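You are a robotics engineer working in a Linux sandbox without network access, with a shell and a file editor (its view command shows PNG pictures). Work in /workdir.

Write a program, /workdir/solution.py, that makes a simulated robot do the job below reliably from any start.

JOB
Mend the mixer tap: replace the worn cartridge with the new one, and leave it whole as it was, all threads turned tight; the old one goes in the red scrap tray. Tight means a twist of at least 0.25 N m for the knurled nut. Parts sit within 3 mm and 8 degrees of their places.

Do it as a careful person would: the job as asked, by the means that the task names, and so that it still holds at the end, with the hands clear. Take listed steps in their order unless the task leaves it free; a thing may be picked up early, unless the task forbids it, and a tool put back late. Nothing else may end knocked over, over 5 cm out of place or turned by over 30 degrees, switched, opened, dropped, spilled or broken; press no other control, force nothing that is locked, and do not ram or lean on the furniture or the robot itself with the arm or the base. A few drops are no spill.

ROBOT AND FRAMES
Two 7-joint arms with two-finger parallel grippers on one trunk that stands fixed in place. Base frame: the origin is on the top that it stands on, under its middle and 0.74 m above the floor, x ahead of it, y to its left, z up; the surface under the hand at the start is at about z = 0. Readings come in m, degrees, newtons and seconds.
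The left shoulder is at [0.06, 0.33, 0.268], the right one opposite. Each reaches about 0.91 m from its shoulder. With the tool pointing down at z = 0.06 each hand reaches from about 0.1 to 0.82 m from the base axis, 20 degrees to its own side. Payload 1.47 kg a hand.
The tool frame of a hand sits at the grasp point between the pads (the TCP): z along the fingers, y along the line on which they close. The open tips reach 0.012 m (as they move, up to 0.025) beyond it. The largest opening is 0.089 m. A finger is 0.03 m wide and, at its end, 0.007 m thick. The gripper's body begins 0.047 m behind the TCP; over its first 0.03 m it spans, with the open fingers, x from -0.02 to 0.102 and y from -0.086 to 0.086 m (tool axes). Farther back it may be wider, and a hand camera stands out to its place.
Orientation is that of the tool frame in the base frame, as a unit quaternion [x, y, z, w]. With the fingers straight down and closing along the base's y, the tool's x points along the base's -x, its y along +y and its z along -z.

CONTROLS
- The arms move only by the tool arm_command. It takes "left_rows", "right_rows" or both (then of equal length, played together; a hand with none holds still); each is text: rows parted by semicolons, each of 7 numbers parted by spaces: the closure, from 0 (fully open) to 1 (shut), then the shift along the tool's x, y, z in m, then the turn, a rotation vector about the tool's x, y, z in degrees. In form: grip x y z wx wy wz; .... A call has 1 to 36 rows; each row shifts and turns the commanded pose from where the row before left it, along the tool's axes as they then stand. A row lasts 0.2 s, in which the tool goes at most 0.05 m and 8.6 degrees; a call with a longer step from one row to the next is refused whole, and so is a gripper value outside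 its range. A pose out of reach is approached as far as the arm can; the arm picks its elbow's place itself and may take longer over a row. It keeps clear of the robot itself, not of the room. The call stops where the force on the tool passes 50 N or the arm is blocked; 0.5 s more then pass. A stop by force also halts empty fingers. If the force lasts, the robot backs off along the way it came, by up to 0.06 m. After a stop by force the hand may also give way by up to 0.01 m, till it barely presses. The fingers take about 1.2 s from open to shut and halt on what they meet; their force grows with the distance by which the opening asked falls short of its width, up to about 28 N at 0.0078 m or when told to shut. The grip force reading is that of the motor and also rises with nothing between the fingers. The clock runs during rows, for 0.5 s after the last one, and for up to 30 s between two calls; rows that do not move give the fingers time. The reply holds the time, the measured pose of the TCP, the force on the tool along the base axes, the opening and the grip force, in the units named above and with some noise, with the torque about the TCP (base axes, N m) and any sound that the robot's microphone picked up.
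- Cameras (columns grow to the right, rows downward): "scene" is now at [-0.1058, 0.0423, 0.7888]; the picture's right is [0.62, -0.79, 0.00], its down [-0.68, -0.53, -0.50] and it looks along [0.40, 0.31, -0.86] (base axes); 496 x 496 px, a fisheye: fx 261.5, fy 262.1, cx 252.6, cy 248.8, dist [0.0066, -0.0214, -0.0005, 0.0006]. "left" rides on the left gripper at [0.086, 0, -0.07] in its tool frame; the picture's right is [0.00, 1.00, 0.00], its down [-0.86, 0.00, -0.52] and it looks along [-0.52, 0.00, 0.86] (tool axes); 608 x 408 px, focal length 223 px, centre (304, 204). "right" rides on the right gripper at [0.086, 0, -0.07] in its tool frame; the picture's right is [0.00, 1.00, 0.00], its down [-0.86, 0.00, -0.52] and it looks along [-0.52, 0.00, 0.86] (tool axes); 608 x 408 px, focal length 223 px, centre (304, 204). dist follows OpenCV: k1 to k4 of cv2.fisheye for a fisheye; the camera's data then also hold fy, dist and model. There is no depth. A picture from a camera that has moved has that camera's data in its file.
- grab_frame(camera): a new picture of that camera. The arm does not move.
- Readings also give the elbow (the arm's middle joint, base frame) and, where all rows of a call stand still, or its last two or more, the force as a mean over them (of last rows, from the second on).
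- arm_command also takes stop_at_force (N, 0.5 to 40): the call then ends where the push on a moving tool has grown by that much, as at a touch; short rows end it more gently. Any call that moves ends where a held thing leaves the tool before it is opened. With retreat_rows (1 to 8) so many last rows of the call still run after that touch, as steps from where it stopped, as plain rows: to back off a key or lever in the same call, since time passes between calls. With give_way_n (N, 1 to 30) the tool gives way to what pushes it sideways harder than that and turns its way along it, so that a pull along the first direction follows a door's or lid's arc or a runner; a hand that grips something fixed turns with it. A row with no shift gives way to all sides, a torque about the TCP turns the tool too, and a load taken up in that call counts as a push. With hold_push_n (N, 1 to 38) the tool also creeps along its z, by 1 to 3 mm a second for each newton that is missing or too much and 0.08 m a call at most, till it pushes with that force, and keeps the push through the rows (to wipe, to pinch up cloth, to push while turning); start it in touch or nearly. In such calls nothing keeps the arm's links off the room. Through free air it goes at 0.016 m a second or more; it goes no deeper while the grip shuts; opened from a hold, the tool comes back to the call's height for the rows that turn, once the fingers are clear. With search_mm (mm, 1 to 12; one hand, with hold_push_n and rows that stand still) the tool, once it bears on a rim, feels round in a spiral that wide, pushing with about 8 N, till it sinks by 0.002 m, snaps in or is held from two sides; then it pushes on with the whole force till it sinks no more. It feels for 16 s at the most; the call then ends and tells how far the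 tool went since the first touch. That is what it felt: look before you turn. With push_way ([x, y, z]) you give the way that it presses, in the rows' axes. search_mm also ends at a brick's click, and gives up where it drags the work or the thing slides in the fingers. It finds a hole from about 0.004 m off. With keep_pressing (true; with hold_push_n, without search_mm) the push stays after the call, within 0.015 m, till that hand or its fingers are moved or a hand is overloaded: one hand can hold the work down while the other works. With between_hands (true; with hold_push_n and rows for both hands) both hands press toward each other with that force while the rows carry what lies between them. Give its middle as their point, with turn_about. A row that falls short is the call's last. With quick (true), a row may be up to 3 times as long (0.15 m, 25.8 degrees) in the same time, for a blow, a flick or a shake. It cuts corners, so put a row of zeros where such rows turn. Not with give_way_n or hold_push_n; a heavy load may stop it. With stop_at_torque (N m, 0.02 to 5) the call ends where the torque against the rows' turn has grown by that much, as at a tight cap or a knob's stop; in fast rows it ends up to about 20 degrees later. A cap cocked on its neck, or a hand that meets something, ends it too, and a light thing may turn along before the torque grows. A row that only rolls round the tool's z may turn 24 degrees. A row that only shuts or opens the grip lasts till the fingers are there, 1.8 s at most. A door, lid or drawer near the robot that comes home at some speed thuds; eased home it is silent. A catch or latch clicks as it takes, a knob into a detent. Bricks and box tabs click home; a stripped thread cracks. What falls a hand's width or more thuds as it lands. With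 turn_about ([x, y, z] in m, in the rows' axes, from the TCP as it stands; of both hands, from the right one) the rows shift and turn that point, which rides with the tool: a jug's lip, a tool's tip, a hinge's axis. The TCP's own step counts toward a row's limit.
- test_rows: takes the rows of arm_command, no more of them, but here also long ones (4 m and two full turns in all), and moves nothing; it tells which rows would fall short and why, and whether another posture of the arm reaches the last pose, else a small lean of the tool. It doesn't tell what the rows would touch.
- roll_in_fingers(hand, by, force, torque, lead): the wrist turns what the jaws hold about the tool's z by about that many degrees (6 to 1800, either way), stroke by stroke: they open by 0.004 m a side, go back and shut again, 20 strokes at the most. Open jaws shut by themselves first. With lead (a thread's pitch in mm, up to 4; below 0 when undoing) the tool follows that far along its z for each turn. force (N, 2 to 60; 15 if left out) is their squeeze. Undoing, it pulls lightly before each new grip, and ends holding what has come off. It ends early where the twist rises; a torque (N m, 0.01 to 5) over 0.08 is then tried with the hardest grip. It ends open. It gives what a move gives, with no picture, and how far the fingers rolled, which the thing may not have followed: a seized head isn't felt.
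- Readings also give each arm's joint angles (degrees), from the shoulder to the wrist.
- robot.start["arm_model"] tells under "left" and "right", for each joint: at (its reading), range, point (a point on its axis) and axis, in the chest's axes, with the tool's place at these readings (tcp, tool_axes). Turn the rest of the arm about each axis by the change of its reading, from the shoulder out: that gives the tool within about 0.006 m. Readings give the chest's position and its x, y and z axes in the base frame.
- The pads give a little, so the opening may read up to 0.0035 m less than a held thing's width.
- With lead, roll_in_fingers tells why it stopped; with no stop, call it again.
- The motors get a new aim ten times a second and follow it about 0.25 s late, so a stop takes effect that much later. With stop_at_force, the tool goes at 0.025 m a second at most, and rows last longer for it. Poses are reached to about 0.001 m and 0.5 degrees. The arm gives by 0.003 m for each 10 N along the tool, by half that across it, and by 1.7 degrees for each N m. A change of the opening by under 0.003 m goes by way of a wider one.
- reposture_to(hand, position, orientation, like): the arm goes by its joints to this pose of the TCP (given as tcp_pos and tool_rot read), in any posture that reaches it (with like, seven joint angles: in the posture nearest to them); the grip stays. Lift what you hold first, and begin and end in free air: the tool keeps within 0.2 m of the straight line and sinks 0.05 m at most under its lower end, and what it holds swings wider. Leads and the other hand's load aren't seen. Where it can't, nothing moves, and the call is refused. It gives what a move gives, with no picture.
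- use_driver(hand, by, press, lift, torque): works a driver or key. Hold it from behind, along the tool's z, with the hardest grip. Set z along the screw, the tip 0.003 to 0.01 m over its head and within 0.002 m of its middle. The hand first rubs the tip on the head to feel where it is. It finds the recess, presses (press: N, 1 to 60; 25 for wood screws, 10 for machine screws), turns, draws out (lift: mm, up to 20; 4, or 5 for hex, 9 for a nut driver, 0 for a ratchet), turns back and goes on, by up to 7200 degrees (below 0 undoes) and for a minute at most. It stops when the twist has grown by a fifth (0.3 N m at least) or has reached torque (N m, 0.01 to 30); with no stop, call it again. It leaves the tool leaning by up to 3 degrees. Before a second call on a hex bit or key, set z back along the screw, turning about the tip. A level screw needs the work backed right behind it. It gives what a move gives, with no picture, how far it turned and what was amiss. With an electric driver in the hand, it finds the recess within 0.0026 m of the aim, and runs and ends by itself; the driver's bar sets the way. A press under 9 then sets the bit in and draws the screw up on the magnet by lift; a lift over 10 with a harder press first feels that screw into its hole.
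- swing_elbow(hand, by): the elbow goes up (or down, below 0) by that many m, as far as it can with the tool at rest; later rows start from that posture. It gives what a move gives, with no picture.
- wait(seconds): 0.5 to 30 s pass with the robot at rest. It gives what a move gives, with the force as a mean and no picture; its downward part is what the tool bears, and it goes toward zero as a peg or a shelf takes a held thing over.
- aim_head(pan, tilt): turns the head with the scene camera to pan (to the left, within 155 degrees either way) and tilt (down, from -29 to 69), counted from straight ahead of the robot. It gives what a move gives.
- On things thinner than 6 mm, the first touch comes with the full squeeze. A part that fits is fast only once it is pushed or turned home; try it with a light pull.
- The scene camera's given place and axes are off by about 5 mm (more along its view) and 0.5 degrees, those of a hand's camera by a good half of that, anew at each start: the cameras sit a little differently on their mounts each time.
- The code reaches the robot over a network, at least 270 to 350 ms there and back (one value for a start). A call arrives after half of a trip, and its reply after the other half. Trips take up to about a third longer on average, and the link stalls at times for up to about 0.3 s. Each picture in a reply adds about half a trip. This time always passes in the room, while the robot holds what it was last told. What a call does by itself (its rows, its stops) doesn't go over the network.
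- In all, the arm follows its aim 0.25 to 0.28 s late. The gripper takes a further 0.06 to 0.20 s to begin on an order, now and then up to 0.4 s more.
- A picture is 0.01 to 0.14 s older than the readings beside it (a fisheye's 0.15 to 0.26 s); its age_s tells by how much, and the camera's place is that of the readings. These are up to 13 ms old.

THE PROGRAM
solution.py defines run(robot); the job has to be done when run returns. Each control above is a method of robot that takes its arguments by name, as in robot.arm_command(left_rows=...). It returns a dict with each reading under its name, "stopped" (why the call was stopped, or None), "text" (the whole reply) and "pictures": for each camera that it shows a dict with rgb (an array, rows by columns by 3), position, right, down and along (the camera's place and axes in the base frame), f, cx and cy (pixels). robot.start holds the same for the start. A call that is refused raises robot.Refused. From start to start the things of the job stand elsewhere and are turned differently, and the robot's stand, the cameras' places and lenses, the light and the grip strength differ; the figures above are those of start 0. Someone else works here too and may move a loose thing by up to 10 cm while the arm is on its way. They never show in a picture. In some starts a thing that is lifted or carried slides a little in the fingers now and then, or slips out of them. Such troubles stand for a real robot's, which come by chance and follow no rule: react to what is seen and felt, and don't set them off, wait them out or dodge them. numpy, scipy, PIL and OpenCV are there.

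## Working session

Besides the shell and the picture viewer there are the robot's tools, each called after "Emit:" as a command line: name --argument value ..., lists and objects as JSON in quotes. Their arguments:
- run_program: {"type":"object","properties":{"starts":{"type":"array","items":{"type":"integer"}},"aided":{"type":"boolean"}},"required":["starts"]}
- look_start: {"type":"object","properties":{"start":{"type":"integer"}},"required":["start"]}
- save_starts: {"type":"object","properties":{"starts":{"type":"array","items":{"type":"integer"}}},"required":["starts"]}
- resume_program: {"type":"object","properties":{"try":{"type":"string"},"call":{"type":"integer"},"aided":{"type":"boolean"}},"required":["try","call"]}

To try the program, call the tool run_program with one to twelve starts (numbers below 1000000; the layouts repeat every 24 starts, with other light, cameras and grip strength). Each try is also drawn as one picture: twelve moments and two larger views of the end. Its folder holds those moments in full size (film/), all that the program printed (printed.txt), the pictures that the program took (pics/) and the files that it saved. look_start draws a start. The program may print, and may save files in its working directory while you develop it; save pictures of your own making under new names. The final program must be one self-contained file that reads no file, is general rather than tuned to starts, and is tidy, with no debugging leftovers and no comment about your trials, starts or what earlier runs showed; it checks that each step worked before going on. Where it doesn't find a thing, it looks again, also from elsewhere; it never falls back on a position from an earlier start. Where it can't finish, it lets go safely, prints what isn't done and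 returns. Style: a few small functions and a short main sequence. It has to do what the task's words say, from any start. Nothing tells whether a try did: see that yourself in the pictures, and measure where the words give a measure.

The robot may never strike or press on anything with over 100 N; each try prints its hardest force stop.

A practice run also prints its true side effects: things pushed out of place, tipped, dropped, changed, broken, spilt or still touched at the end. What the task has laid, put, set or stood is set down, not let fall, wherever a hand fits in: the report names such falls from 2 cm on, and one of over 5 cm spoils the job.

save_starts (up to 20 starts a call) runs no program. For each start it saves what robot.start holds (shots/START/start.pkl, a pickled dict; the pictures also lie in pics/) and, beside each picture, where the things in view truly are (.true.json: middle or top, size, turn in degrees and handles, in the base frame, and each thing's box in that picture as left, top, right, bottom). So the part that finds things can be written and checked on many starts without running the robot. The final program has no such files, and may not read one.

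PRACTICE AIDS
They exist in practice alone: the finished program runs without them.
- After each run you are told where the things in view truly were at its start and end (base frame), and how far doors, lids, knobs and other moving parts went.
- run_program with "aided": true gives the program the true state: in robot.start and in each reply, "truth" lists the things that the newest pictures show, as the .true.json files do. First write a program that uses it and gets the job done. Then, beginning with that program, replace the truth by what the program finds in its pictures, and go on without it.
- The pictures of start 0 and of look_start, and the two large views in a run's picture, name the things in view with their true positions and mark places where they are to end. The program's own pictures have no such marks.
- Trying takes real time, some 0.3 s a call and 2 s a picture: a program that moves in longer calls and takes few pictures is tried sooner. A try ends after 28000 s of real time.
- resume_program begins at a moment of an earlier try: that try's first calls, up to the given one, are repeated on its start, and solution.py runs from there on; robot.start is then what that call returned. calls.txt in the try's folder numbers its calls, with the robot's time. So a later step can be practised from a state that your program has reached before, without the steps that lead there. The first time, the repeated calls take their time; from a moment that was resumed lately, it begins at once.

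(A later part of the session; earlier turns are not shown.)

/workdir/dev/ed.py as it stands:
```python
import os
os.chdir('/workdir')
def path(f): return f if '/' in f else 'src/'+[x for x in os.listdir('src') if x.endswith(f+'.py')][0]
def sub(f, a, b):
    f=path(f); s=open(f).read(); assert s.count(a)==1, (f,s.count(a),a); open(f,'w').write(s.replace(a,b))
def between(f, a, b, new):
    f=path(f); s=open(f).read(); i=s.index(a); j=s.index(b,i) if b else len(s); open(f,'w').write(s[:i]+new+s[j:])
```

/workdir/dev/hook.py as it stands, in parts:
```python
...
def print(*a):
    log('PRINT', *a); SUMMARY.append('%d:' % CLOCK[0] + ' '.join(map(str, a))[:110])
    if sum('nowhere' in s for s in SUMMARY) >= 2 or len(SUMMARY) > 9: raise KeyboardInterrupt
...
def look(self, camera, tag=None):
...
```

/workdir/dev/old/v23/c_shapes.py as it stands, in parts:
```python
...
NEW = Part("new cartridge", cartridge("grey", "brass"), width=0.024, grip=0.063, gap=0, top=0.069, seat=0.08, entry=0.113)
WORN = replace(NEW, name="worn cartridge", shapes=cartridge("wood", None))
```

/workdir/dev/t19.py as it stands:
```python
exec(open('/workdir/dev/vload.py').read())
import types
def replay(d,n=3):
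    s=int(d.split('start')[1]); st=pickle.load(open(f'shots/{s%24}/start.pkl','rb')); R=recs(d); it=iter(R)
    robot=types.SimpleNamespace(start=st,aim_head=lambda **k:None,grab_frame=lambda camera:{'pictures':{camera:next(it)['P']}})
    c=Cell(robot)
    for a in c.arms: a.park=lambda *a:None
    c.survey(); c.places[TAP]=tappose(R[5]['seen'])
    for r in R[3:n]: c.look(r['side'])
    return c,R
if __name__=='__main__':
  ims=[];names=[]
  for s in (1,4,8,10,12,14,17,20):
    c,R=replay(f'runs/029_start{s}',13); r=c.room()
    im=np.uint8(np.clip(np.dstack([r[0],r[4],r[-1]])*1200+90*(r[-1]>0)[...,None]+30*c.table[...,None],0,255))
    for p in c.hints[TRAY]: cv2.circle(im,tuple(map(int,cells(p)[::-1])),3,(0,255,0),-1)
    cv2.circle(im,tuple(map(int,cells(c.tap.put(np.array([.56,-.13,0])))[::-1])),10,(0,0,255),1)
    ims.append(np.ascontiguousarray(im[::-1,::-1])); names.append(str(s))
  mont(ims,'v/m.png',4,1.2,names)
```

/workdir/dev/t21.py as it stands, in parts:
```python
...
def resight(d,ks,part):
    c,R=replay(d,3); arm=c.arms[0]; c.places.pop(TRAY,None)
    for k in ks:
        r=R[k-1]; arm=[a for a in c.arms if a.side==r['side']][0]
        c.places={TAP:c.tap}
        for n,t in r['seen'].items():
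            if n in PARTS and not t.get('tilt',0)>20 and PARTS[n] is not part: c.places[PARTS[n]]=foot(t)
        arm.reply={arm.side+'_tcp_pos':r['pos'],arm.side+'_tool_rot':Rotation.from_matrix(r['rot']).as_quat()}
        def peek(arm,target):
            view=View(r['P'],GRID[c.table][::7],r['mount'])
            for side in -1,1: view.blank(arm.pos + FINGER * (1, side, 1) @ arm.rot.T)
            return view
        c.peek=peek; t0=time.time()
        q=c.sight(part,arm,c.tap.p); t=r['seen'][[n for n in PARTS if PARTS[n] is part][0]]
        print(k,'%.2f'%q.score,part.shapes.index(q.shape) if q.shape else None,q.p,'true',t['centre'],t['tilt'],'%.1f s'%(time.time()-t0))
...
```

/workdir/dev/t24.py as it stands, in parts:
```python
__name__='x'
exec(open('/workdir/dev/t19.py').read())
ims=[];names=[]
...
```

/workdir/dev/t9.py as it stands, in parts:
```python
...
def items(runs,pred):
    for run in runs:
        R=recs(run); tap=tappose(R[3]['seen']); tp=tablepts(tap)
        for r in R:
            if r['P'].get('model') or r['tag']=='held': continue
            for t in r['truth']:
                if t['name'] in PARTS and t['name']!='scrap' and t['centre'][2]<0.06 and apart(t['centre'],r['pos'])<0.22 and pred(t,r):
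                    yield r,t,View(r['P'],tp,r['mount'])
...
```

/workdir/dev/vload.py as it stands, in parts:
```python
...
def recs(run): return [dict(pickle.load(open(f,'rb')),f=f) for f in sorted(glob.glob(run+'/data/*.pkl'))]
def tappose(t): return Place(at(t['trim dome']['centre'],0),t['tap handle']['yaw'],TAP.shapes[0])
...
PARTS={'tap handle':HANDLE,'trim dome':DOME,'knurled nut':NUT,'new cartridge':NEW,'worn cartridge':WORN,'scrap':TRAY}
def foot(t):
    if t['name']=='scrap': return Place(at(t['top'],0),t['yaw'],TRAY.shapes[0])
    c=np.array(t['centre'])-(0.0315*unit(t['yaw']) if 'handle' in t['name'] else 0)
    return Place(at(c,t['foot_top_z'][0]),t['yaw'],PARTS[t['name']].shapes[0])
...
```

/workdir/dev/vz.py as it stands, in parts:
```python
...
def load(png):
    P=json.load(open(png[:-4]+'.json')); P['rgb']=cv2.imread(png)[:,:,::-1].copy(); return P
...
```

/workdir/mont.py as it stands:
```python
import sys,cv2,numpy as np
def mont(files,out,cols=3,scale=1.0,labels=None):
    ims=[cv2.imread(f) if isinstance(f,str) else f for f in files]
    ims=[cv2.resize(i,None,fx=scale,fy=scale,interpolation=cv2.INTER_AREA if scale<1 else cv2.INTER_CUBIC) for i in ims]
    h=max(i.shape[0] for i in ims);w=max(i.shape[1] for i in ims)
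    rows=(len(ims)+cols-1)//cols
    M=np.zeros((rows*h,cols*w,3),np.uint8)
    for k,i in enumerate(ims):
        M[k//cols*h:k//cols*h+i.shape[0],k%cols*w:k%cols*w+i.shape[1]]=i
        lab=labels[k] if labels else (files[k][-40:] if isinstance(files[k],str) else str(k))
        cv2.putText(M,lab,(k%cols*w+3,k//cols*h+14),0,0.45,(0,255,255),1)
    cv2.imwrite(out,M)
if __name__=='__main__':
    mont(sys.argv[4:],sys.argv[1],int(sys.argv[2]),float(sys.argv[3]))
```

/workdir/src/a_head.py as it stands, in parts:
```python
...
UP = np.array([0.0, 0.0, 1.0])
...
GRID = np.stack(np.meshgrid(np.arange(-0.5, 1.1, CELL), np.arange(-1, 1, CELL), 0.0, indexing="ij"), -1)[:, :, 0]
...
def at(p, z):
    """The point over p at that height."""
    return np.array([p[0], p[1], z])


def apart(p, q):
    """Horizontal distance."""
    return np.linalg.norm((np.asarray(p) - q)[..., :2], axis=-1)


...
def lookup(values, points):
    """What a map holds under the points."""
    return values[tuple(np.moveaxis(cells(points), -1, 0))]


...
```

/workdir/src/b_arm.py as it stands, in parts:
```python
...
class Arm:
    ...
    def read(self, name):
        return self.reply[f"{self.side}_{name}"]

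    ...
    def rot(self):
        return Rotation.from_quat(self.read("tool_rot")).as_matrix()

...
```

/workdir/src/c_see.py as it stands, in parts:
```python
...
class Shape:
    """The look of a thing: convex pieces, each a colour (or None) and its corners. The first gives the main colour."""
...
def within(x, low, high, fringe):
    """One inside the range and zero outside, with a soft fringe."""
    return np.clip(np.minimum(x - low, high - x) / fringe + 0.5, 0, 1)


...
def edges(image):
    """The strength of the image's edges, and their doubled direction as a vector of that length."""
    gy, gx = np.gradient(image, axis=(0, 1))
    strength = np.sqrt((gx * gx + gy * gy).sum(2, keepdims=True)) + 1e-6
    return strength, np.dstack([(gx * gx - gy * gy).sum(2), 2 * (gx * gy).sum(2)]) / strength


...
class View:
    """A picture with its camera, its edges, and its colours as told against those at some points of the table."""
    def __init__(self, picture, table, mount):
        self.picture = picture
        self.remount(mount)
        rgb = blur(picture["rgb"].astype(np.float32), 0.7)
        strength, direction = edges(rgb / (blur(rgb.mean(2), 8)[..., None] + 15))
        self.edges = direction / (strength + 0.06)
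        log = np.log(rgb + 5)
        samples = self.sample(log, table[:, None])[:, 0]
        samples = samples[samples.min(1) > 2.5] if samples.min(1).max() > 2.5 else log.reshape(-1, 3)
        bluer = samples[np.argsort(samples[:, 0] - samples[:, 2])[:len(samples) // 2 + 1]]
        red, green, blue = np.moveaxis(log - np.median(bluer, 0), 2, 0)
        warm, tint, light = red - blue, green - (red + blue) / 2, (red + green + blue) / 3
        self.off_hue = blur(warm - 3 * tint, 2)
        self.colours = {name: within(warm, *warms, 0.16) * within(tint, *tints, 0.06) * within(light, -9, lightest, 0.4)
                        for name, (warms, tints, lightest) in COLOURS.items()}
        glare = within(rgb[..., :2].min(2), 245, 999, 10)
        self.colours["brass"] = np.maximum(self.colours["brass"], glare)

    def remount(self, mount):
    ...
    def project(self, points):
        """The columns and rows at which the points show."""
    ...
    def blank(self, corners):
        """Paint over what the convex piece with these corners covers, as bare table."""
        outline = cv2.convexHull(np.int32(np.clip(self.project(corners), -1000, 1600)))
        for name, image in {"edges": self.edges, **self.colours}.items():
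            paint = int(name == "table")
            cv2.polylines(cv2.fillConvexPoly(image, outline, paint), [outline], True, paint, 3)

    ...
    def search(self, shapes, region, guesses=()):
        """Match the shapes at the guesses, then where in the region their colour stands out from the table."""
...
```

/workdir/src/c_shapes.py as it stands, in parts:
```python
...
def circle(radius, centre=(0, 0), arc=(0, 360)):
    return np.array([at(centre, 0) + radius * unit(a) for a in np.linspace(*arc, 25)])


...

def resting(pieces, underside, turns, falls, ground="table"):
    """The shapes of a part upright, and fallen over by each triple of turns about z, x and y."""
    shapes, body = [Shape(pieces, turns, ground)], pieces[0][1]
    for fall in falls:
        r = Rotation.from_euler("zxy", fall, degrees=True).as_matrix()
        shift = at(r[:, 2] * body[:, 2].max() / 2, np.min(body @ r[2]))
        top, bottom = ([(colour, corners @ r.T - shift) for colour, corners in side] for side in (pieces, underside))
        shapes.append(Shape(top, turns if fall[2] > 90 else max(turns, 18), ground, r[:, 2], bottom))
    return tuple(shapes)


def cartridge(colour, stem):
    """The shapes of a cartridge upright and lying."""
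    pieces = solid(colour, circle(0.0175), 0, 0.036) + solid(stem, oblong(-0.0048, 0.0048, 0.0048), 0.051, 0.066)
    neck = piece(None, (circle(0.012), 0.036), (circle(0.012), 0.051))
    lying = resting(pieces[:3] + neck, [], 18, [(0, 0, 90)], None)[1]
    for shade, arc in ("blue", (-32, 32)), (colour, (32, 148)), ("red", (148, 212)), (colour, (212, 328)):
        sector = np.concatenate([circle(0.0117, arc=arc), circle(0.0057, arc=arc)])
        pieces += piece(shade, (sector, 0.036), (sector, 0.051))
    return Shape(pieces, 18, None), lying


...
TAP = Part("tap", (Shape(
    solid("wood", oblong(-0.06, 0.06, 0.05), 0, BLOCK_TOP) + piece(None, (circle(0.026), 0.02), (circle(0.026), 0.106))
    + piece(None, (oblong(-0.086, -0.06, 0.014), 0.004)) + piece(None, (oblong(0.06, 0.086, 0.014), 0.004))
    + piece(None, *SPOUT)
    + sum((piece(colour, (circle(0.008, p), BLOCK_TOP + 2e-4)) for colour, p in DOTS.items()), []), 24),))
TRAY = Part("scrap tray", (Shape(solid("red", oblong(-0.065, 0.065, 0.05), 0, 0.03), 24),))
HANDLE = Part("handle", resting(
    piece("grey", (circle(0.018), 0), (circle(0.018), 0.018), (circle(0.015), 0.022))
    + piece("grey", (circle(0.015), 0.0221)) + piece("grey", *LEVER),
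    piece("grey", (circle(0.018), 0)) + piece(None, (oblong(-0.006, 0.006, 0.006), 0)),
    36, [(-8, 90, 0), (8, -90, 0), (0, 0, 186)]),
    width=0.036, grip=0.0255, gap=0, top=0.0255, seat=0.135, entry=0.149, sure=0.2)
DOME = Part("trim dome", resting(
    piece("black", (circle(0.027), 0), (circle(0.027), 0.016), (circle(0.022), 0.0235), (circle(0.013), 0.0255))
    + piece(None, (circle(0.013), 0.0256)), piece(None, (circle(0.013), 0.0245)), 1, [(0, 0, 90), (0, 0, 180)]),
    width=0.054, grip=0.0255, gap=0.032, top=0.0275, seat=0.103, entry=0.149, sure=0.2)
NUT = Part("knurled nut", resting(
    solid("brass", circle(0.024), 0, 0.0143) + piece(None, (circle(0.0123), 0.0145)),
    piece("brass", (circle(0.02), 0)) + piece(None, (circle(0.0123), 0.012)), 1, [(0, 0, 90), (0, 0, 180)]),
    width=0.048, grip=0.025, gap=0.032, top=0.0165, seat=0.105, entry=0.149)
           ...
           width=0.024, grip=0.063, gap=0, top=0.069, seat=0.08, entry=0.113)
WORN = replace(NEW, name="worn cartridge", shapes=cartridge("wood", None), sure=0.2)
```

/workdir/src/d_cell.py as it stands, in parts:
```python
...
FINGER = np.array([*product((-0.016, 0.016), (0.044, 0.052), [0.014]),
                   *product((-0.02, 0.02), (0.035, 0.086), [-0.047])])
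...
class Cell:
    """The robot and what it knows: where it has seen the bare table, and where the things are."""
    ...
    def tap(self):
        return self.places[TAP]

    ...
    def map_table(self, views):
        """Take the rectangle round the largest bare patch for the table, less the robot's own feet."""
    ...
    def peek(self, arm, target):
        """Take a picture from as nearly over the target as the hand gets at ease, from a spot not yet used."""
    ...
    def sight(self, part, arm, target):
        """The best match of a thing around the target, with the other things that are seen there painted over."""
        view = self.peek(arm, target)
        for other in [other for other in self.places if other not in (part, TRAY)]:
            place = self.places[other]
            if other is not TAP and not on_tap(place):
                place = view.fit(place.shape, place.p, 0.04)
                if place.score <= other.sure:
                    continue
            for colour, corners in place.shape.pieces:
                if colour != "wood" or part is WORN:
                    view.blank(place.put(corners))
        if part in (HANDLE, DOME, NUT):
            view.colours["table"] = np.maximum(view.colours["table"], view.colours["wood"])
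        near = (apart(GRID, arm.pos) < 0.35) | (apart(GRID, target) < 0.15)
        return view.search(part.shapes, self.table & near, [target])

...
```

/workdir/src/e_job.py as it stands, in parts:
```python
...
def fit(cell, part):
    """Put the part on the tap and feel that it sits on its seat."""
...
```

View /workdir/v/m.png

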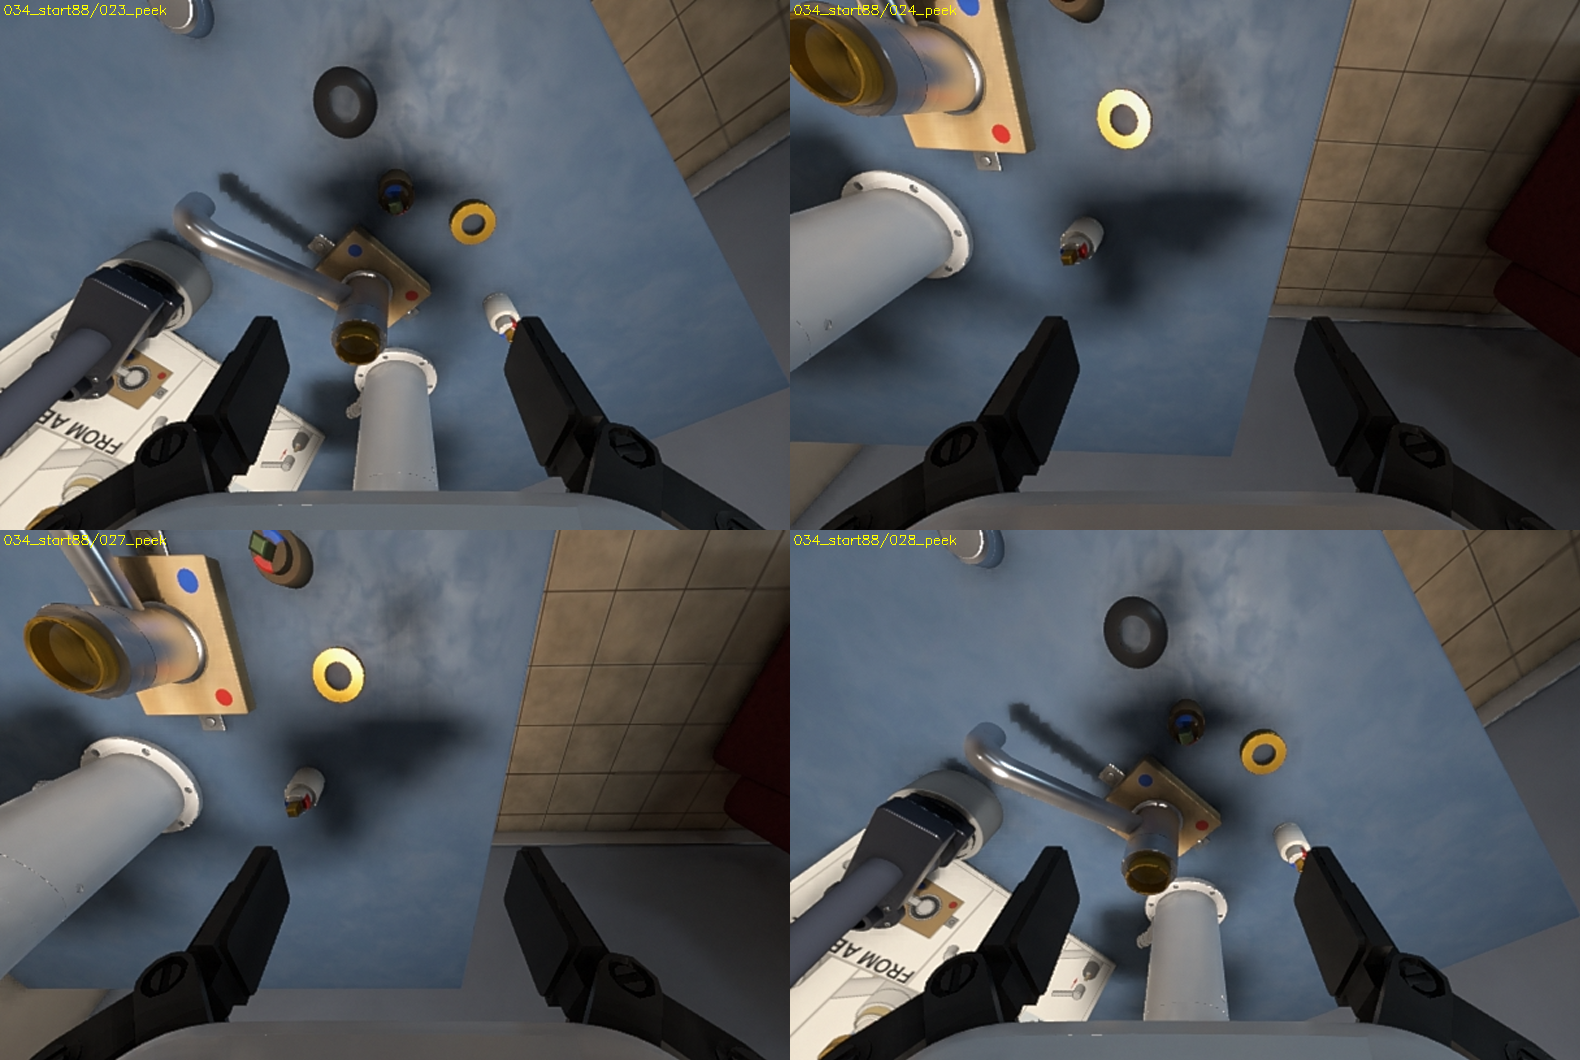

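```bash
cd /workdir && cat dev/vload.py | head -40; cat > dev/t25.py <<'EOF'
__name__='x'
exec(open('/workdir/dev/t19.py').read())
c,R=replay('runs/034_start88',3)
print('inset', [lookup(c.inset,np.array([x,-0.26,0])) for x in (0.45,0.47,0.49,0.5,0.52)])
print(c.tap.p,c.tap.yaw)
for k in 23,28,27:
    r=R[k-1]; view=View(r['P'],GRID[c.table][::7],r['mount'])
    p=np.array([0.274,-0.124,0])
    q=view.fit(WORN.shapes[0],p,0.02); print(k,q.score,q.p,q.yaw)
    q=view.fit(WORN.shapes[1],p,0.02); print(k,q.score,q.p,q.yaw)
    u,v=np.int32(view.project(p+0.036*UP)); w=30
    ims=[r['P']['rgb'][max(0,v-w):v+w,u-w:u+w,::-1].copy()]+[cv2.cvtColor(np.uint8(view.colours[n][max(0,v-w):v+w,u-w:u+w]*255),8) for n in ('wood','red','blue','table')]+[cv2.cvtColor(np.uint8(np.clip(np.linalg.norm(view.edges[max(0,v-w):v+w,u-w:u+w],axis=2)*255,0,255)),8)]
    if k==23:
        ims[0]=np.uint8(np.clip(ims[0]*3.0,0,255)); mont(ims,'v/m.png',6,4,['rgb','wood','red','blue','table','edges'])
        print(r['P']['rgb'][v-12:v+14:3,u-14:u+16:4].reshape(9,-1))
EOF
python3 dev/t25.py
```

```text
import sys,pickle,glob,os,json,time
sys.path.insert(0,'/workdir'); sys.path.insert(0,'/workdir/dev')
from mont import mont
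for f in ('a_head','c_see','c_shapes','b_arm','d_cell','e_job'): exec(open('/workdir/src/%s.py'%f).read())
np.set_printoptions(suppress=True, linewidth=200, precision=4)
def recs(run): return [dict(pickle.load(open(f,'rb')),f=f) for f in sorted(glob.glob(run+'/data/*.pkl'))]
def tappose(t): return Place(at(t['trim dome']['centre'],0),t['tap handle']['yaw'],TAP.shapes[0])
def tablepts(tap):
    g=np.stack(np.meshgrid(np.arange(-0.58,0.65,0.02),np.arange(-0.3,0.55,0.02),[0.]),-1).reshape(-1,3)
    return tap.put(g)
PARTS={'tap handle':HANDLE,'trim dome':DOME,'knurled nut':NUT,'new cartridge':NEW,'worn cartridge':WORN,'scrap':TRAY}
def foot(t):
    if t['name']=='scrap': return Place(at(t['top'],0),t['yaw'],TRAY.shapes[0])
    c=np.array(t['centre'])-(0.0315*unit(t['yaw']) if 'handle' in t['name'] else 0)
    return Place(at(c,t['foot_top_z'][0]),t['yaw'],PARTS[t['name']].shapes[0])
def overlay(v,pl,size=0.05,out=300,draw=True):
    u=v.project(pl.p+[0,0,0.02]); d=np.linalg.norm(pl.p-v.eye); w=size*v.picture['f']/d; s=out/(2*w)
    M=np.array([[s,0,out/2-s*u[0]],[0,s,out/2-s*u[1]]])
    im=cv2.warpAffine(v.picture['rgb'][:,:,::-1],M,(out,out),flags=cv2.INTER_CUBIC)
    im=np.clip(im*(min(3,220/(1+np.percentile(im,98)))),0,255).astype(np.uint8)
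    if draw and pl.shape:
        pieces = sorted((pl.put(c) for _, c in pl.shape.pieces), key=lambda c: (c[:, 2].max(), -np.linalg.norm(c.mean(0) - v.eye)))
        cv=np.zeros((out,out),np.uint8)
        for k,c in enumerate(pieces,1): cv2.fillConvexPoly(cv,cv2.convexHull(np.int32(np.clip(v.project(c)*s+M[:,2],-2000,2000)*16)),k,shift=4)
        e=(cv!=np.roll(cv,1,0))|(cv!=np.roll(cv,1,1)); yy,xx=np.mgrid[:out,:out]
        im[e&((xx+yy)%4<2)]=(0,255,0)
    return im
def dotpos(v,tap,colour):
    return v.fit(Shape(piece(colour,(circle(0.008),0.02)),1,'wood'),tap.put(DOTS[colour]),0.008)
_M={}
def true_mount(run,side):
    fn=f'{run}/mount_{side}.npy'
    if os.path.exists(fn): return np.load(fn)
    R=recs(run); tap=tappose(R[2]['seen']); tp=tablepts(tap); obs=[]
    for r in R:
        if r['P'].get('model') or r['side']!=side: continue
        v=View(r['P'],tp,np.zeros(6))
        for c in DOTS:
            X=tap.put(DOTS[c]+0.02*UP); u=v.project(X)
            if not(20<u[0]<588 and 20<u[1]<380): continue
inset [np.float32(0.060000002), np.float32(0.036), np.float32(0.018), np.float32(0.006), np.float32(-0.018)]
[ 0.165 -0.18   0.   ] 90.0
23 0.22472593188285828 [ 0.2748 -0.1236  0.    ] 62.5
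23 0.06337495893239975 [ 0.2734 -0.125   0.    ] 315.0
[[17 20 23 31 26 19 28 22 14 27 21 14 26 20 14 25 20 12 42 38 31 24 28 32]
 [23 24 27 30 25 18 21 17 16 23 27 44 24 27 44 17 13  8 29 23 16 21 24 27]
 [21 22 23 26 21 16 22 34 64 15 34 78 15 33 74 33 30 27 24 18 11 18 18 18]
 [22 22 20 18 14 12 12 24 51  5 16 41  8 15 35 26 21 14 25 19 13 30 27 25]
 [23 22 20 26 21 16 20 21 29 10 13 21 14 17 20 22 16  9 21 15  7 30 25 23]
 [21 22 23 15 13  8 15 13  9 12 17 15 15 19 14 19 13  9 22 15  9 32 30 31]
 [18 20 23 15 12  9 20 19 12 55 60 43 46 52 36 11  9  6 24 17 10 38 41 46]
 [16 20 26 14 12 11  8  5  0 32 36 20 40 46 28 23 12 10 29 25 24 43 49 55]
 [18 20 26 17 20 25 20 19 17 34 37 25 33 28 18 44 24 25 45 49 55 45 52 60]]
28 0.17081934213638306 [ 0.2746 -0.1236  0.    ] 62.5
28 0.05774417892098427 [ 0.2728 -0.1239  0.    ] 226.875
27 0.3879162669181824 [ 0.2746 -0.1237  0.    ] 55.625
27 0.06670942157506943 [ 0.2737 -0.1236  0.    ] 135.625
```

View /workdir/v/m.png

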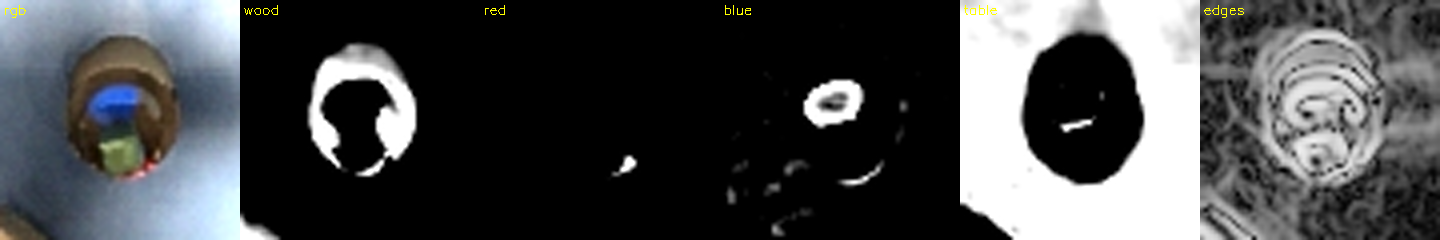

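```bash
cd /workdir && ls runs | awk -F_ '{print $1}' | uniq -c | tail -12; python3 - <<'EOF'
import pickle,glob,collections
n=collections.Counter()
for f in glob.glob('/workdir/runs/03[0-4]_*/data/*peek.pkl'):
    r=pickle.load(open(f,'rb')); n[r['part']]+=1
print(n)
print(r['truth'][:3])
EOF
```

```text
      4 023
      3 024
      3 025
      8 026
     12 027
      8 028
     10 029
     10 030
      8 031
      8 032
     10 033
     12 034
Counter({'new cartridge': 300, 'handle': 277, 'trim dome': 236, 'scrap tray': 204, 'knurled nut': 192, 'tap': 104, 'worn cartridge': 63})
[{'name': 'new cartridge', 'centre': [0.703, 0.023, 0.035], 'size': [0.035, 0.035, 0.069], 'yaw': -96.0, 'tilt': 0, 'foot_top_z': [0.0, 0.069]}, {'name': 'tap handle', 'centre': [0.548, 0.065, 0.15], 'size': [0.099, 0.036, 0.034], 'yaw': 180.0, 'tilt': 3, 'foot_top_z': [0.13, 0.17]}, {'name': 'trim dome', 'centre': [0.58, 0.065, 0.117], 'size': [0.054, 0.054, 0.028], 'yaw': 180.0, 'tilt': 0, 'foot_top_z': [0.103, 0.131]}]
```

```bash
cd /workdir && cat > dev/t26.py <<'EOF'
# usage: t26.py tag partname k n  -> true / false scores for saved peeks
__name__='x'
import sys
ARGS=sys.argv[1:]
exec(open('/workdir/dev/t19.py').read())
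cv2.setNumThreads(1)
tag,names,k,n=ARGS[0],ARGS[1].split(','),int(ARGS[2]),int(ARGS[3])
if len(ARGS)>4: exec(open(ARGS[4]).read())
TN={'handle':'tap handle'}
out=[]
for d in sorted(glob.glob('runs/02[6-9]_*')+glob.glob('runs/03*_*'))[k::n]:
    try: c,R=replay(d,3)
    except Exception as e: continue
    for r in R:
        if r['tag']!='peek' or r['part'] not in names: continue
        tn=TN.get(r['part'],r['part']); part=PARTS[tn]; t=r['seen'].get(tn)
        if not t or t['centre'][2]<-0.1: continue
        arm=[a for a in c.arms if a.side==r['side']][0]
        c.places={TAP:c.tap}
        for m,u in r['seen'].items():
            if m in PARTS and not u.get('tilt',0)>20 and PARTS[m] is not part: c.places[PARTS[m]]=foot(u)
        arm.reply={arm.side+'_tcp_pos':r['pos'],arm.side+'_tool_rot':Rotation.from_matrix(r['rot']).as_quat()}
        centre=np.array(t['centre'])
        hide=[False]
        def peek(arm,target):
            view=View(r['P'],GRID[c.table][::7],r['mount'])
            for side in -1,1: view.blank(arm.pos + FINGER * (1, side, 1) @ arm.rot.T)
            if hide[0]:
                view.blank(np.concatenate([circle(0.06 if part is HANDLE else 0.04,centre)+z*UP for z in (0,centre[2]*2)]))
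            return view
        c.peek=peek
        target=foot(t).p*[1,1,0] if not t['tilt']>20 else at(centre,0)
        q=c.sight(part,arm,target); ok=apart(q.p,centre)<(0.045 if part is HANDLE else 0.025)
        hide[0]=True; f=c.sight(part,arm,arm.pos*[1,1,0])
        fresh=t in r['truth']
        out.append(dict(f=r['f'],part=r['part'],score=q.score,ok=bool(ok),p=q.p,tilt=t['tilt'],z=centre[2],dist=apart(arm.pos,centre),fresh=fresh,false=f.score,fp=f.p,finset=lookup(c.inset,f.p),fshape=part.shapes.index(f.shape) if f.shape else -1,tapd=apart(centre,c.tap.p)))
pickle.dump(out,open(f'v/ev_{tag}_{k}.pkl','wb'))
EOF
cat > dev/t27.py <<'EOF'
import sys,glob,pickle,numpy as np
np.set_printoptions(suppress=True, linewidth=200, precision=3)
for tag in sys.argv[1:]:
    D=sum((pickle.load(open(f,'rb')) for f in sorted(glob.glob(f'v/ev_{tag}_*.pkl'))),[])
    for part in sorted({d['part'] for d in D}):
        E=[d for d in D if d['part']==part]
        print('==',tag,part,len(E))
        for nm,sel in (('upright',lambda d:d['tilt']<=20),('fallen',lambda d:d['tilt']>20)):
            s=np.array([d['score']*d['ok'] for d in E if sel(d) and d['fresh'] and d['dist']<0.16 and d['z']<0.06])
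            if len(s): print('  true',nm,len(s),np.percentile(s,[0,5,10,25,50,75]))
        s=np.array([d['false'] for d in E]); print('  false',np.percentile(s,[50,75,90,95,100]))
        for d in sorted(E,key=lambda d:-d['false'])[:5]: print('     %.2f'%d['false'],d['f'][5:],d['fp'][:2],'inset %.3f'%d['finset'],'shape',d['fshape'])
EOF
time (python3 dev/t26.py a "worn cartridge" 0 2 & python3 dev/t26.py a "worn cartridge" 1 2; wait); python3 dev/t27.py a
```

```text
Still running in the background as job /tmp/bash_jobs.1000/545b653d1f01 (pid 10661).
```

```bash
cat /tmp/bash_jobs.1000/545b653d1f01/stdout /tmp/bash_jobs.1000/545b653d1f01/stderr
```

```text
== a worn cartridge 116
  true upright 61 [0.    0.132 0.248 0.319 0.351 0.394]
  true fallen 28 [0.191 0.226 0.275 0.292 0.341 0.397]
  false [0.097 0.165 0.196 0.232 0.264]
     0.26 034_start88/data/028_peek.pkl [ 0.494 -0.26 ] inset 0.012 shape 1
     0.26 034_start88/data/023_peek.pkl [ 0.494 -0.261] inset 0.012 shape 1
     0.25 032_start16/data/041_peek.pkl [ 0.498 -0.346] inset 0.006 shape 1
     0.25 029_start11/data/030_peek.pkl [-0.088  0.133] inset 0.006 shape 1
     0.24 029_start11/data/027_peek.pkl [-0.087  0.133] inset 0.006 shape 1

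real	13m29.056s
user	25m5.067s
sys	0m14.349s
```

```bash
cd /workdir && python3 - <<'EOF'
s=open('dev/t26.py').read()
s=s.replace("""    try: c,R=replay(d,3)
    except Exception as e: continue
""","""    try: c,R=quick(d)
    except Exception as e: print(d,e); continue
""").replace("TN={","""def quick(d):
    s=int(d.split('start')[1]); st=pickle.load(open(f'shots/{s%24}/start.pkl','rb'))
    c=Cell(types.SimpleNamespace(start=st)); R=recs(d); fn=d+'/table.pkl'
    if not os.path.exists(fn):
        it=iter(R); c.robot.grab_frame=lambda camera:{'pictures':{camera:next(it)['P']}}
        c.map_table([c.look('scene') for _ in range(3)]); pickle.dump((c.table,c.inset),open(fn,'wb'))
    c.table,c.inset=pickle.load(open(fn,'rb')); c.places[TAP]=tappose(R[5]['seen'])
    return c,R
TN={""",1)
open('dev/t26.py','w').write(s)
EOF
python3 - <<'EOF'
import glob,pickle,numpy as np
D=sum((pickle.load(open(f,'rb')) for f in sorted(glob.glob('/workdir/v/ev_a_*.pkl'))),[])
for d in sorted(D,key=lambda d:-d['false'])[:24]: print('%.2f'%d['false'],d['f'][5:],d['fp'][:2].round(3),'inset %.3f'%d['finset'],'shape',d['fshape'])
print()
for d in sorted([d for d in D if d['fresh'] and d['dist']<0.16 and d['z']<0.06],key=lambda d:d['score']*d['ok'])[:12]: print('%.2f'%d['score'],d['ok'],d['f'][5:],d['tilt'],'%.2f %.2f'%(d['dist'],d['tapd']))
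EOF
```

```text
0.26 034_start88/data/028_peek.pkl [ 0.494 -0.26 ] inset 0.012 shape 1
0.26 034_start88/data/023_peek.pkl [ 0.494 -0.261] inset 0.012 shape 1
0.25 032_start16/data/041_peek.pkl [ 0.498 -0.346] inset 0.006 shape 1
0.25 029_start11/data/030_peek.pkl [-0.088  0.133] inset 0.006 shape 1
0.24 029_start11/data/027_peek.pkl [-0.087  0.133] inset 0.006 shape 1
0.24 029_start10/data/037_peek.pkl [0.442 0.529] inset 0.006 shape 1
0.23 029_start2/data/027_peek.pkl [-0.094 -0.213] inset 0.006 shape 1
0.22 026_start24/data/025_peek.pkl [-0.097  0.243] inset 0.006 shape 1
0.22 029_start14/data/025_peek.pkl [0.45  0.022] inset 0.006 shape 1
0.21 034_start88/data/040_peek.pkl [ 0.499 -0.337] inset 0.012 shape 1
0.20 032_start4/data/037_peek.pkl [ 0.495 -0.332] inset 0.018 shape 1
0.20 034_start75/data/025_peek.pkl [-0.041  0.388] inset 0.012 shape 1
0.19 029_start12/data/027_peek.pkl [ 0.01  -0.804] inset 0.084 shape 1
0.19 034_start73/data/026_peek.pkl [0.16 0.4 ] inset 0.006 shape 1
0.19 034_start88/data/032_peek.pkl [ 0.501 -0.371] inset 0.006 shape 1
0.19 033_start65/data/025_peek.pkl [0.29  0.802] inset 0.012 shape 1
0.18 027_start37/data/025_peek.pkl [-0.104  0.258] inset 0.006 shape 1
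0.18 031_start13/data/025_peek.pkl [0.34  0.406] inset 0.012 shape 1
0.18 029_start14/data/030_peek.pkl [0.446 0.342] inset 0.006 shape 1
0.18 034_start88/data/035_peek.pkl [ 0.5   -0.389] inset 0.006 shape 1
0.18 033_start50/data/025_peek.pkl [0.15  0.398] inset 0.006 shape 1
0.18 029_start14/data/024_peek.pkl [ 0.446 -0.016] inset 0.006 shape 1
0.18 026_start34/data/030_peek.pkl [0.446 0.605] inset 0.006 shape 1
0.18 033_start52/data/023_peek.pkl [ 0.491 -0.066] inset 0.018 shape 1

0.26 False 034_start88/data/023_peek.pkl 0 0.00 0.12
0.26 False 034_start88/data/028_peek.pkl 0 0.00 0.12
0.19 False 034_start88/data/032_peek.pkl 0 0.16 0.12
0.13 True 031_start16/data/057_peek.pkl 0 0.00 0.14
0.18 True 029_start4/data/025_peek.pkl 0 0.00 0.13
0.19 True 031_start5/data/032_peek.pkl 79 0.08 0.07
0.21 True 031_start5/data/033_peek.pkl 79 0.14 0.07
0.23 True 031_start13/data/025_peek.pkl 0 0.00 0.15
0.25 True 033_start52/data/023_peek.pkl 0 0.00 0.15
0.26 True 031_start5/data/034_peek.pkl 79 0.06 0.07
0.27 True 026_start28/data/028_peek.pkl 0 0.03 0.57
0.28 True 027_start40/data/041_peek.pkl 90 0.03 0.09
```

```bash
cd /workdir && cp -r src dev/old/v31 && python3 - <<'EOF'
exec(open('/workdir/dev/ed.py').read())
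sub('see','''        glare = within(rgb[..., :2].min(2), 245, 999, 10)
        self.colours["brass"] = np.maximum(self.colours["brass"], glare)
''','''        self.include("brass", within(rgb[..., :2].min(2), 245, 999, 10))
        self.include("blue", within(warm, -9, -0.5, 0.16))

    def include(self, colour, mask):
        """Let more of the picture count as that colour."""
        self.colours[colour] = np.maximum(self.colours[colour], mask)
''')
sub('shapes','''18, [(0, 0, 90)], None)[1]''','''18, [(0, 0, 90)])[1]''')
sub('shapes','''def resting(pieces, underside, turns, falls, ground="table"):''','''def resting(pieces, underside, turns, falls):''')
sub('shapes','''[Shape(pieces, turns, ground)]''','''[Shape(pieces, turns)]''')
sub('shapes','''max(turns, 18), ground, r[:, 2], bottom))''','''max(turns, 18), axis=r[:, 2], underside=bottom))''')
sub('cell','''        if part in (HANDLE, DOME, NUT):
            view.colours["table"] = np.maximum(view.colours["table"], view.colours["wood"])
        near = (apart(GRID, arm.pos) < 0.35) | (apart(GRID, target) < 0.15)
        return view.search(part.shapes, self.table & near, [target])''','''        if part not in (TAP, TRAY):
            view.include("table", view.colours["red" if part is WORN else "wood"])
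        near = (apart(GRID, arm.pos) < 0.35) | (apart(GRID, target) < 0.15)
        return view.search(part.shapes, self.table & (self.inset > 0.02) & near, [target])''')
EOF
time (python3 dev/t26.py b "worn cartridge" 0 2 & python3 dev/t26.py b "worn cartridge" 1 2; wait); python3 dev/t27.py b
```

```text
== b worn cartridge 116
  true upright 61 [0.132 0.206 0.253 0.325 0.353 0.394]
  true fallen 28 [0.204 0.211 0.211 0.226 0.331 0.355]
  false [0.039 0.046 0.059 0.07  0.101]
     0.10 032_start4/data/030_peek.pkl [ 0.487 -0.063] inset 0.030 shape 1
     0.10 033_start65/data/025_peek.pkl [0.203 0.495] inset 0.282 shape 1
     0.08 031_start13/data/030_peek.pkl [-0.076  0.194] inset 0.024 shape 1
     0.08 027_start46/data/026_peek.pkl [0.388 0.388] inset 0.024 shape 1
     0.08 034_start88/data/023_peek.pkl [ 0.486 -0.217] inset 0.024 shape 1
real	7m48.619s
user	14m3.695s
sys	0m12.583s
```

```bash
cd /workdir && diff -r dev/old/v31 src; python3 - <<'EOF'
exec(open('/workdir/dev/ed.py').read())
sub('shapes','''shapes=cartridge("wood", None), sure=0.2)''','''shapes=cartridge("wood", None))''')
EOF
tail -2 src/c_shapes.py
(python3 dev/t26.py c "new cartridge" 0 4 & python3 dev/t26.py c "new cartridge" 1 4; wait) > v/c.out 2>&1; python3 dev/t27.py c
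```

```text
diff -r dev/old/v31/c_see.py src/c_see.py
84,85c84,89
<         glare = within(rgb[..., :2].min(2), 245, 999, 10)
<         self.colours["brass"] = np.maximum(self.colours["brass"], glare)
---
>         self.include("brass", within(rgb[..., :2].min(2), 245, 999, 10))
>         self.include("blue", within(warm, -9, -0.5, 0.16))
> 
>     def include(self, colour, mask):
>         """Let more of the picture count as that colour."""
>         self.colours[colour] = np.maximum(self.colours[colour], mask)
diff -r dev/old/v31/c_shapes.py src/c_shapes.py
23c23
< def resting(pieces, underside, turns, falls, ground="table"):
---
> def resting(pieces, underside, turns, falls):
25c25
<     shapes, body = [Shape(pieces, turns, ground)], pieces[0][1]
---
>     shapes, body = [Shape(pieces, turns)], pieces[0][1]
30c30
<         shapes.append(Shape(top, turns if fall[2] > 90 else max(turns, 18), ground, r[:, 2], bottom))
---
>         shapes.append(Shape(top, turns if fall[2] > 90 else max(turns, 18), axis=r[:, 2], underside=bottom))
38c38
<     lying = resting(pieces[:3] + neck, [], 18, [(0, 0, 90)], None)[1]
---
>     lying = resting(pieces[:3] + neck, [], 18, [(0, 0, 90)])[1]
diff -r dev/old/v31/d_cell.py src/d_cell.py
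181,182c181,182
<         if part in (HANDLE, DOME, NUT):
<             view.colours["table"] = np.maximum(view.colours["table"], view.colours["wood"])
---
>         if part not in (TAP, TRAY):
>             view.include("table", view.colours["red" if part is WORN else "wood"])
184c184
<         return view.search(part.shapes, self.table & near, [target])
---
>         return view.search(part.shapes, self.table & (self.inset > 0.02) & near, [target])
           width=0.024, grip=0.063, gap=0, top=0.069, seat=0.08, entry=0.113)
WORN = replace(NEW, name="worn cartridge", shapes=cartridge("wood", None))
Still running in the background as job /tmp/bash_jobs.1000/8618d558f868 (pid 10928).
```

```bash
cd /workdir; cat v/c.out; python3 dev/t27.py c; python3 - <<'EOF'
import glob,pickle,numpy as np
D=sum((pickle.load(open(f,'rb')) for f in sorted(glob.glob('/workdir/v/ev_c_*.pkl'))),[])
for d in sorted([d for d in D if d['fresh'] and d['dist']<0.16 and d['z']<0.06],key=lambda d:d['score']*d['ok'])[:14]: print('%.2f'%d['score'],d['ok'],d['f'][5:],d['tilt'],'%.2f %.2f'%(d['dist'],d['tapd']))
EOF
```

```text
== c new cartridge 245
  true upright 157 [0.    0.241 0.27  0.298 0.337 0.368]
  true fallen 33 [0.157 0.175 0.176 0.259 0.327 0.384]
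  false [0.042 0.06  0.085 0.096 0.138]
     0.14 031_start21/data/035_peek.pkl [ 0.463 -0.399] inset 0.360 shape 1
     0.13 032_start10/data/042_peek.pkl [0.225 0.123] inset 0.228 shape 1
     0.13 031_start21/data/040_peek.pkl [-0.002 -0.256] inset 0.084 shape 1
     0.13 030_start5/data/079_peek.pkl [ 0.259 -0.288] inset 0.274 shape 1
     0.11 034_start79/data/033_peek.pkl [0.432 0.134] inset 0.252 shape 1
0.09 False 029_start1/data/014_peek.pkl 0 0.16 0.16
0.04 False 034_start79/data/013_peek.pkl 0 0.15 0.13
0.16 True 030_start5/data/088_peek.pkl 47 0.04 0.05
0.18 True 030_start5/data/082_peek.pkl 47 0.02 0.05
0.18 True 030_start5/data/090_peek.pkl 47 0.02 0.05
0.18 True 030_start5/data/085_peek.pkl 47 0.02 0.05
0.18 True 030_start5/data/087_peek.pkl 47 0.03 0.05
0.20 True 028_start0/data/060_peek.pkl 90 0.08 0.12
0.20 True 029_start4/data/032_peek.pkl 0 0.00 0.15
0.21 True 031_start23/data/014_peek.pkl 0 0.14 0.14
0.21 True 029_start4/data/015_peek.pkl 0 0.00 0.15
0.21 True 033_start50/data/014_peek.pkl 0 0.00 0.11
0.22 True 026_start28/data/029_peek.pkl 0 0.00 0.15
0.23 True 028_start10/data/099_peek.pkl 90 0.09 0.16
```

```bash
cd /workdir; cat dev/slips2.py; python3 dev/slips2.py 026 027 028 029 030 033 034 2>&1 | cut -c1-170
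```

```text
import sys,re,glob,pickle,numpy as np
rows=[]
num=lambda s:np.array(re.search(r'\[([^\]]*)\]',s).group(1).replace(',',' ').split(),float)
for d in sorted(sum((glob.glob(f'runs/{r}_start*') for r in sys.argv[1:]),[])):
    try: L=open(d+'/log.txt').read().split('\n')
    except Exception: continue
    fs=sorted(glob.glob(d+'/data/*.pkl'))
    for i,l in enumerate(L):
        if 'slipped' in l and 'PRINT' in l:
            try:
                name=re.search(r'the (.*) slipped',l).group(1); mv=[x for x in L[:i] if ' lean ' in x]; p=num(mv[-1]); q=num(mv[-2])
            except Exception: continue
            n=[int(x.split()[2]) for x in L[i:] if ' LOOK ' in x][:6]; t=None
            for k in n:
                r=pickle.load(open(fs[k-1],'rb')); tt=[x for x in r['truth'] if x['name']=={'handle':'tap handle'}.get(name,name)]
                if tt: t=tt[0]; break
            c=np.array(t['centre']) if t else np.array([9,9,-9.])
            u=p[:2]-q[:2]; s=np.clip((c[:2]-q[:2])@u/(u@u+1e-9),0,1); dist=np.linalg.norm(c[:2]-q[:2]-s*u)
            rows.append((p[2],q[2],d[5:],name[:6],mv[-1].split()[1][:6],round(float(np.linalg.norm(u)),2),round(float(dist),2),'OFF' if c[2]<-0.1 else ''))
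for r in sorted(rows): print('%.2f (from %.2f)'%r[:2],*r[2:])
0.04 (from 0.07) 033_start62 knurle feel 0.0 0.0 
0.04 (from 0.07) 027_start45 knurle feel 0.0 0.01 
0.05 (from 0.05) 029_start11 knurle play 0.0 0.01 
0.05 (from 0.03) 034_start84 knurle move 0.0 0.0 
0.06 (from 0.03) 030_start23 knurle move 0.0 0.0 
0.06 (from 0.05) 030_start20 trim d move 0.02 0.0 
0.07 (from 0.04) 030_start23 knurle move 0.04 0.0 
0.07 (from 0.04) 030_start17 trim d move 0.05 0.03 
0.07 (from 0.04) 030_start7 handle move 0.0 0.03 
0.07 (from 0.07) 029_start1 handle play 0.0 0.03 
0.09 (from 0.09) 029_start14 trim d play 0.0 0.0 
0.09 (from 0.06) 033_start53 new ca move 0.0 0.0 
0.09 (from 0.06) 028_start14 new ca move 0.0 0.0 
0.09 (from 0.23) 028_start17 knurle move 0.0 0.06 
0.10 (from 0.10) 029_start11 handle play 0.0 0.13 
0.11 (from 0.23) 033_start59 trim d move 0.0 0.05 
0.11 (from 0.23) 034_start79 trim d move 0.0 0.06 
0.11 (from 0.23) 028_start17 trim d move 0.0 0.17 
0.13 (from 0.13) 029_start8 new ca play 0.0 0.05 
0.13 (from 0.13) 029_start10 worn c play 0.0 0.03 
0.13 (from 0.23) 030_start7 handle move 0.0 0.09 
0.14 (from 0.23) 026_start35 trim d move 0.0 0.04 
0.14 (from 0.09) 034_start85 new ca move 0.0 0.01 
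0.15 (from 0.23) 027_start39 trim d move 0.0 0.14 
0.16 (from 0.16) 029_start12 trim d play 0.0 0.0 
0.17 (from 0.17) 029_start20 handle play 0.0 0.13 
0.17 (from 0.17) 029_start20 trim d play 0.0 0.0 
0.17 (from 0.17) 029_start1 knurle play 0.0 0.0 
0.17 (from 0.17) 029_start1 handle play 0.0 0.04 
0.17 (from 0.15) 026_start44 knurle move 0.0 0.0 
0.18 (from 0.35) 028_start5 trim d move 0.0 0.13 
0.18 (from 0.23) 030_start23 knurle move 0.0 0.11 
0.18 (from 0.13) 030_start14 trim d move 0.0 0.0 
0.18 (from 0.18) 029_start8 knurle play 0.0 0.0 
0.18 (from 0.14) 034_start85 worn c move 0.0 0.0 
0.19 (from 0.14) 026_start44 knurle move 0.0 0.0 
0.19 (from 0.14) 028_start0 knurle move 0.0 0.0 
0.20 (from 0.20) 029_start2 trim d play 0.0 0.0 
0.20 (from 0.09) 033_start62 new ca move 0.0 0.01 
0.21 (from 0.21) 029_start12 handle play 0.0 0.23 
0.21 (from 0.05) 030_start14 handle move 0.0 0.05 
0.21 (from 0.07) 030_start17 trim d move 0.0 0.02 
0.21 (from 0.21) 029_start14 knurle play 0.0 0.07 
0.21 (from 0.05) 029_start14 knurle play 0.0 0.08 
0.22 (from 0.22) 029_start11 worn c play 0.0 0.02 
0.22 (from 0.05) 033_start53 handle move 0.0 0.11 
0.22 (from 0.06) 029_start1 knurle play 0.0 0.0 
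0.22 (from 0.06) 030_start17 knurle move 0.0 0.01 
0.22 (from 0.06) 033_start58 trim d move 0.0 0.04 
0.22 (from 0.06) 028_start17 knurle move 0.0 0.05 
0.23 (from 0.09) 033_start48 new ca move 0.0 0.02 
0.23 (from 0.23) 029_start8 trim d repose 0.0 0.27 
0.23 (from 0.23) 029_start10 trim d play 0.0 0.0 
0.23 (from 0.23) 029_start10 worn c repose 0.0 0.07 
0.23 (from 0.06) 033_start59 trim d move 0.0 0.12 
0.23 (from 0.23) 029_start1 handle repose 0.0 0.22 
0.23 (from 0.23) 033_start65 knurle repost 0.21 0.23 
0.23 (from 0.23) 030_start14 trim d move 0.0 0.47 
0.23 (from 0.23) 034_start79 knurle repost 0.15 0.1 
0.23 (from 0.23) 030_start17 handle move 0.0 0.01 
0.23 (from 0.23) 030_start7 handle repost 0.06 0.05 
0.23 (from 0.23) 029_start17 knurle repose 0.0 0.0 
0.23 (from 0.06) 030_start17 trim d move 0.0 0.21 
0.23 (from 0.23) 029_start2 knurle repose 0.0 0.0 
0.23 (from 0.23) 029_start14 knurle play 0.0 0.03 
0.23 (from 0.18) 027_start40 worn c move 0.0 0.09 
0.23 (from 0.23) 030_start21 trim d repost 0.16 0.11 
0.23 (from 0.23) 029_start2 new ca repost 0.07 0.04 
0.23 (from 0.23) 028_start0 trim d repost 0.23 0.02 
0.23 (from 0.23) 030_start14 trim d repost 0.41 0.81 OFF
0.23 (from 0.06) 027_start43 knurle move 0.0 0.03 
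0.24 (from 0.06) 034_start79 handle move 0.0 0.06 
0.24 (from 0.23) 034_start87 trim d repost 0.33 1.2 OFF
0.25 (from 0.23) 033_start62 handle repost 0.13 0.03 
0.26 (from 0.09) 028_start0 new ca move 0.0 0.0 
0.28 (from 0.28) 029_start17 worn c play 0.0 0.28 
0.29 (from 0.29) 029_start12 knurle play 0.0 0.0 
0.32 (from 0.06) 028_start0 new ca move 0.0 0.08 
0.34 (from 0.34) 029_start11 worn c play 0.0 0.02 
0.35 (from 0.09) 028_start0 new ca move 0.0 0.08 
0.35 (from 0.35) 029_start12 knurle repose 0.0 0.01 
0.35 (from 0.23) 033_start68 worn c move 0.0 0.01 
0.35 (from 0.35) 030_start3 handle repost 0.4 0.12 
0.35 (from 0.35) 029_start2 worn c repose 0.0 0.26 
0.35 (from 0.35) 030_start7 knurle repost 0.0 0.15 
0.35 (from 0.35) 033_start62 handle repost 0.39 0.04 OFF
0.36 (from 0.35) 028_start5 new ca repost 0.32 0.03 
```

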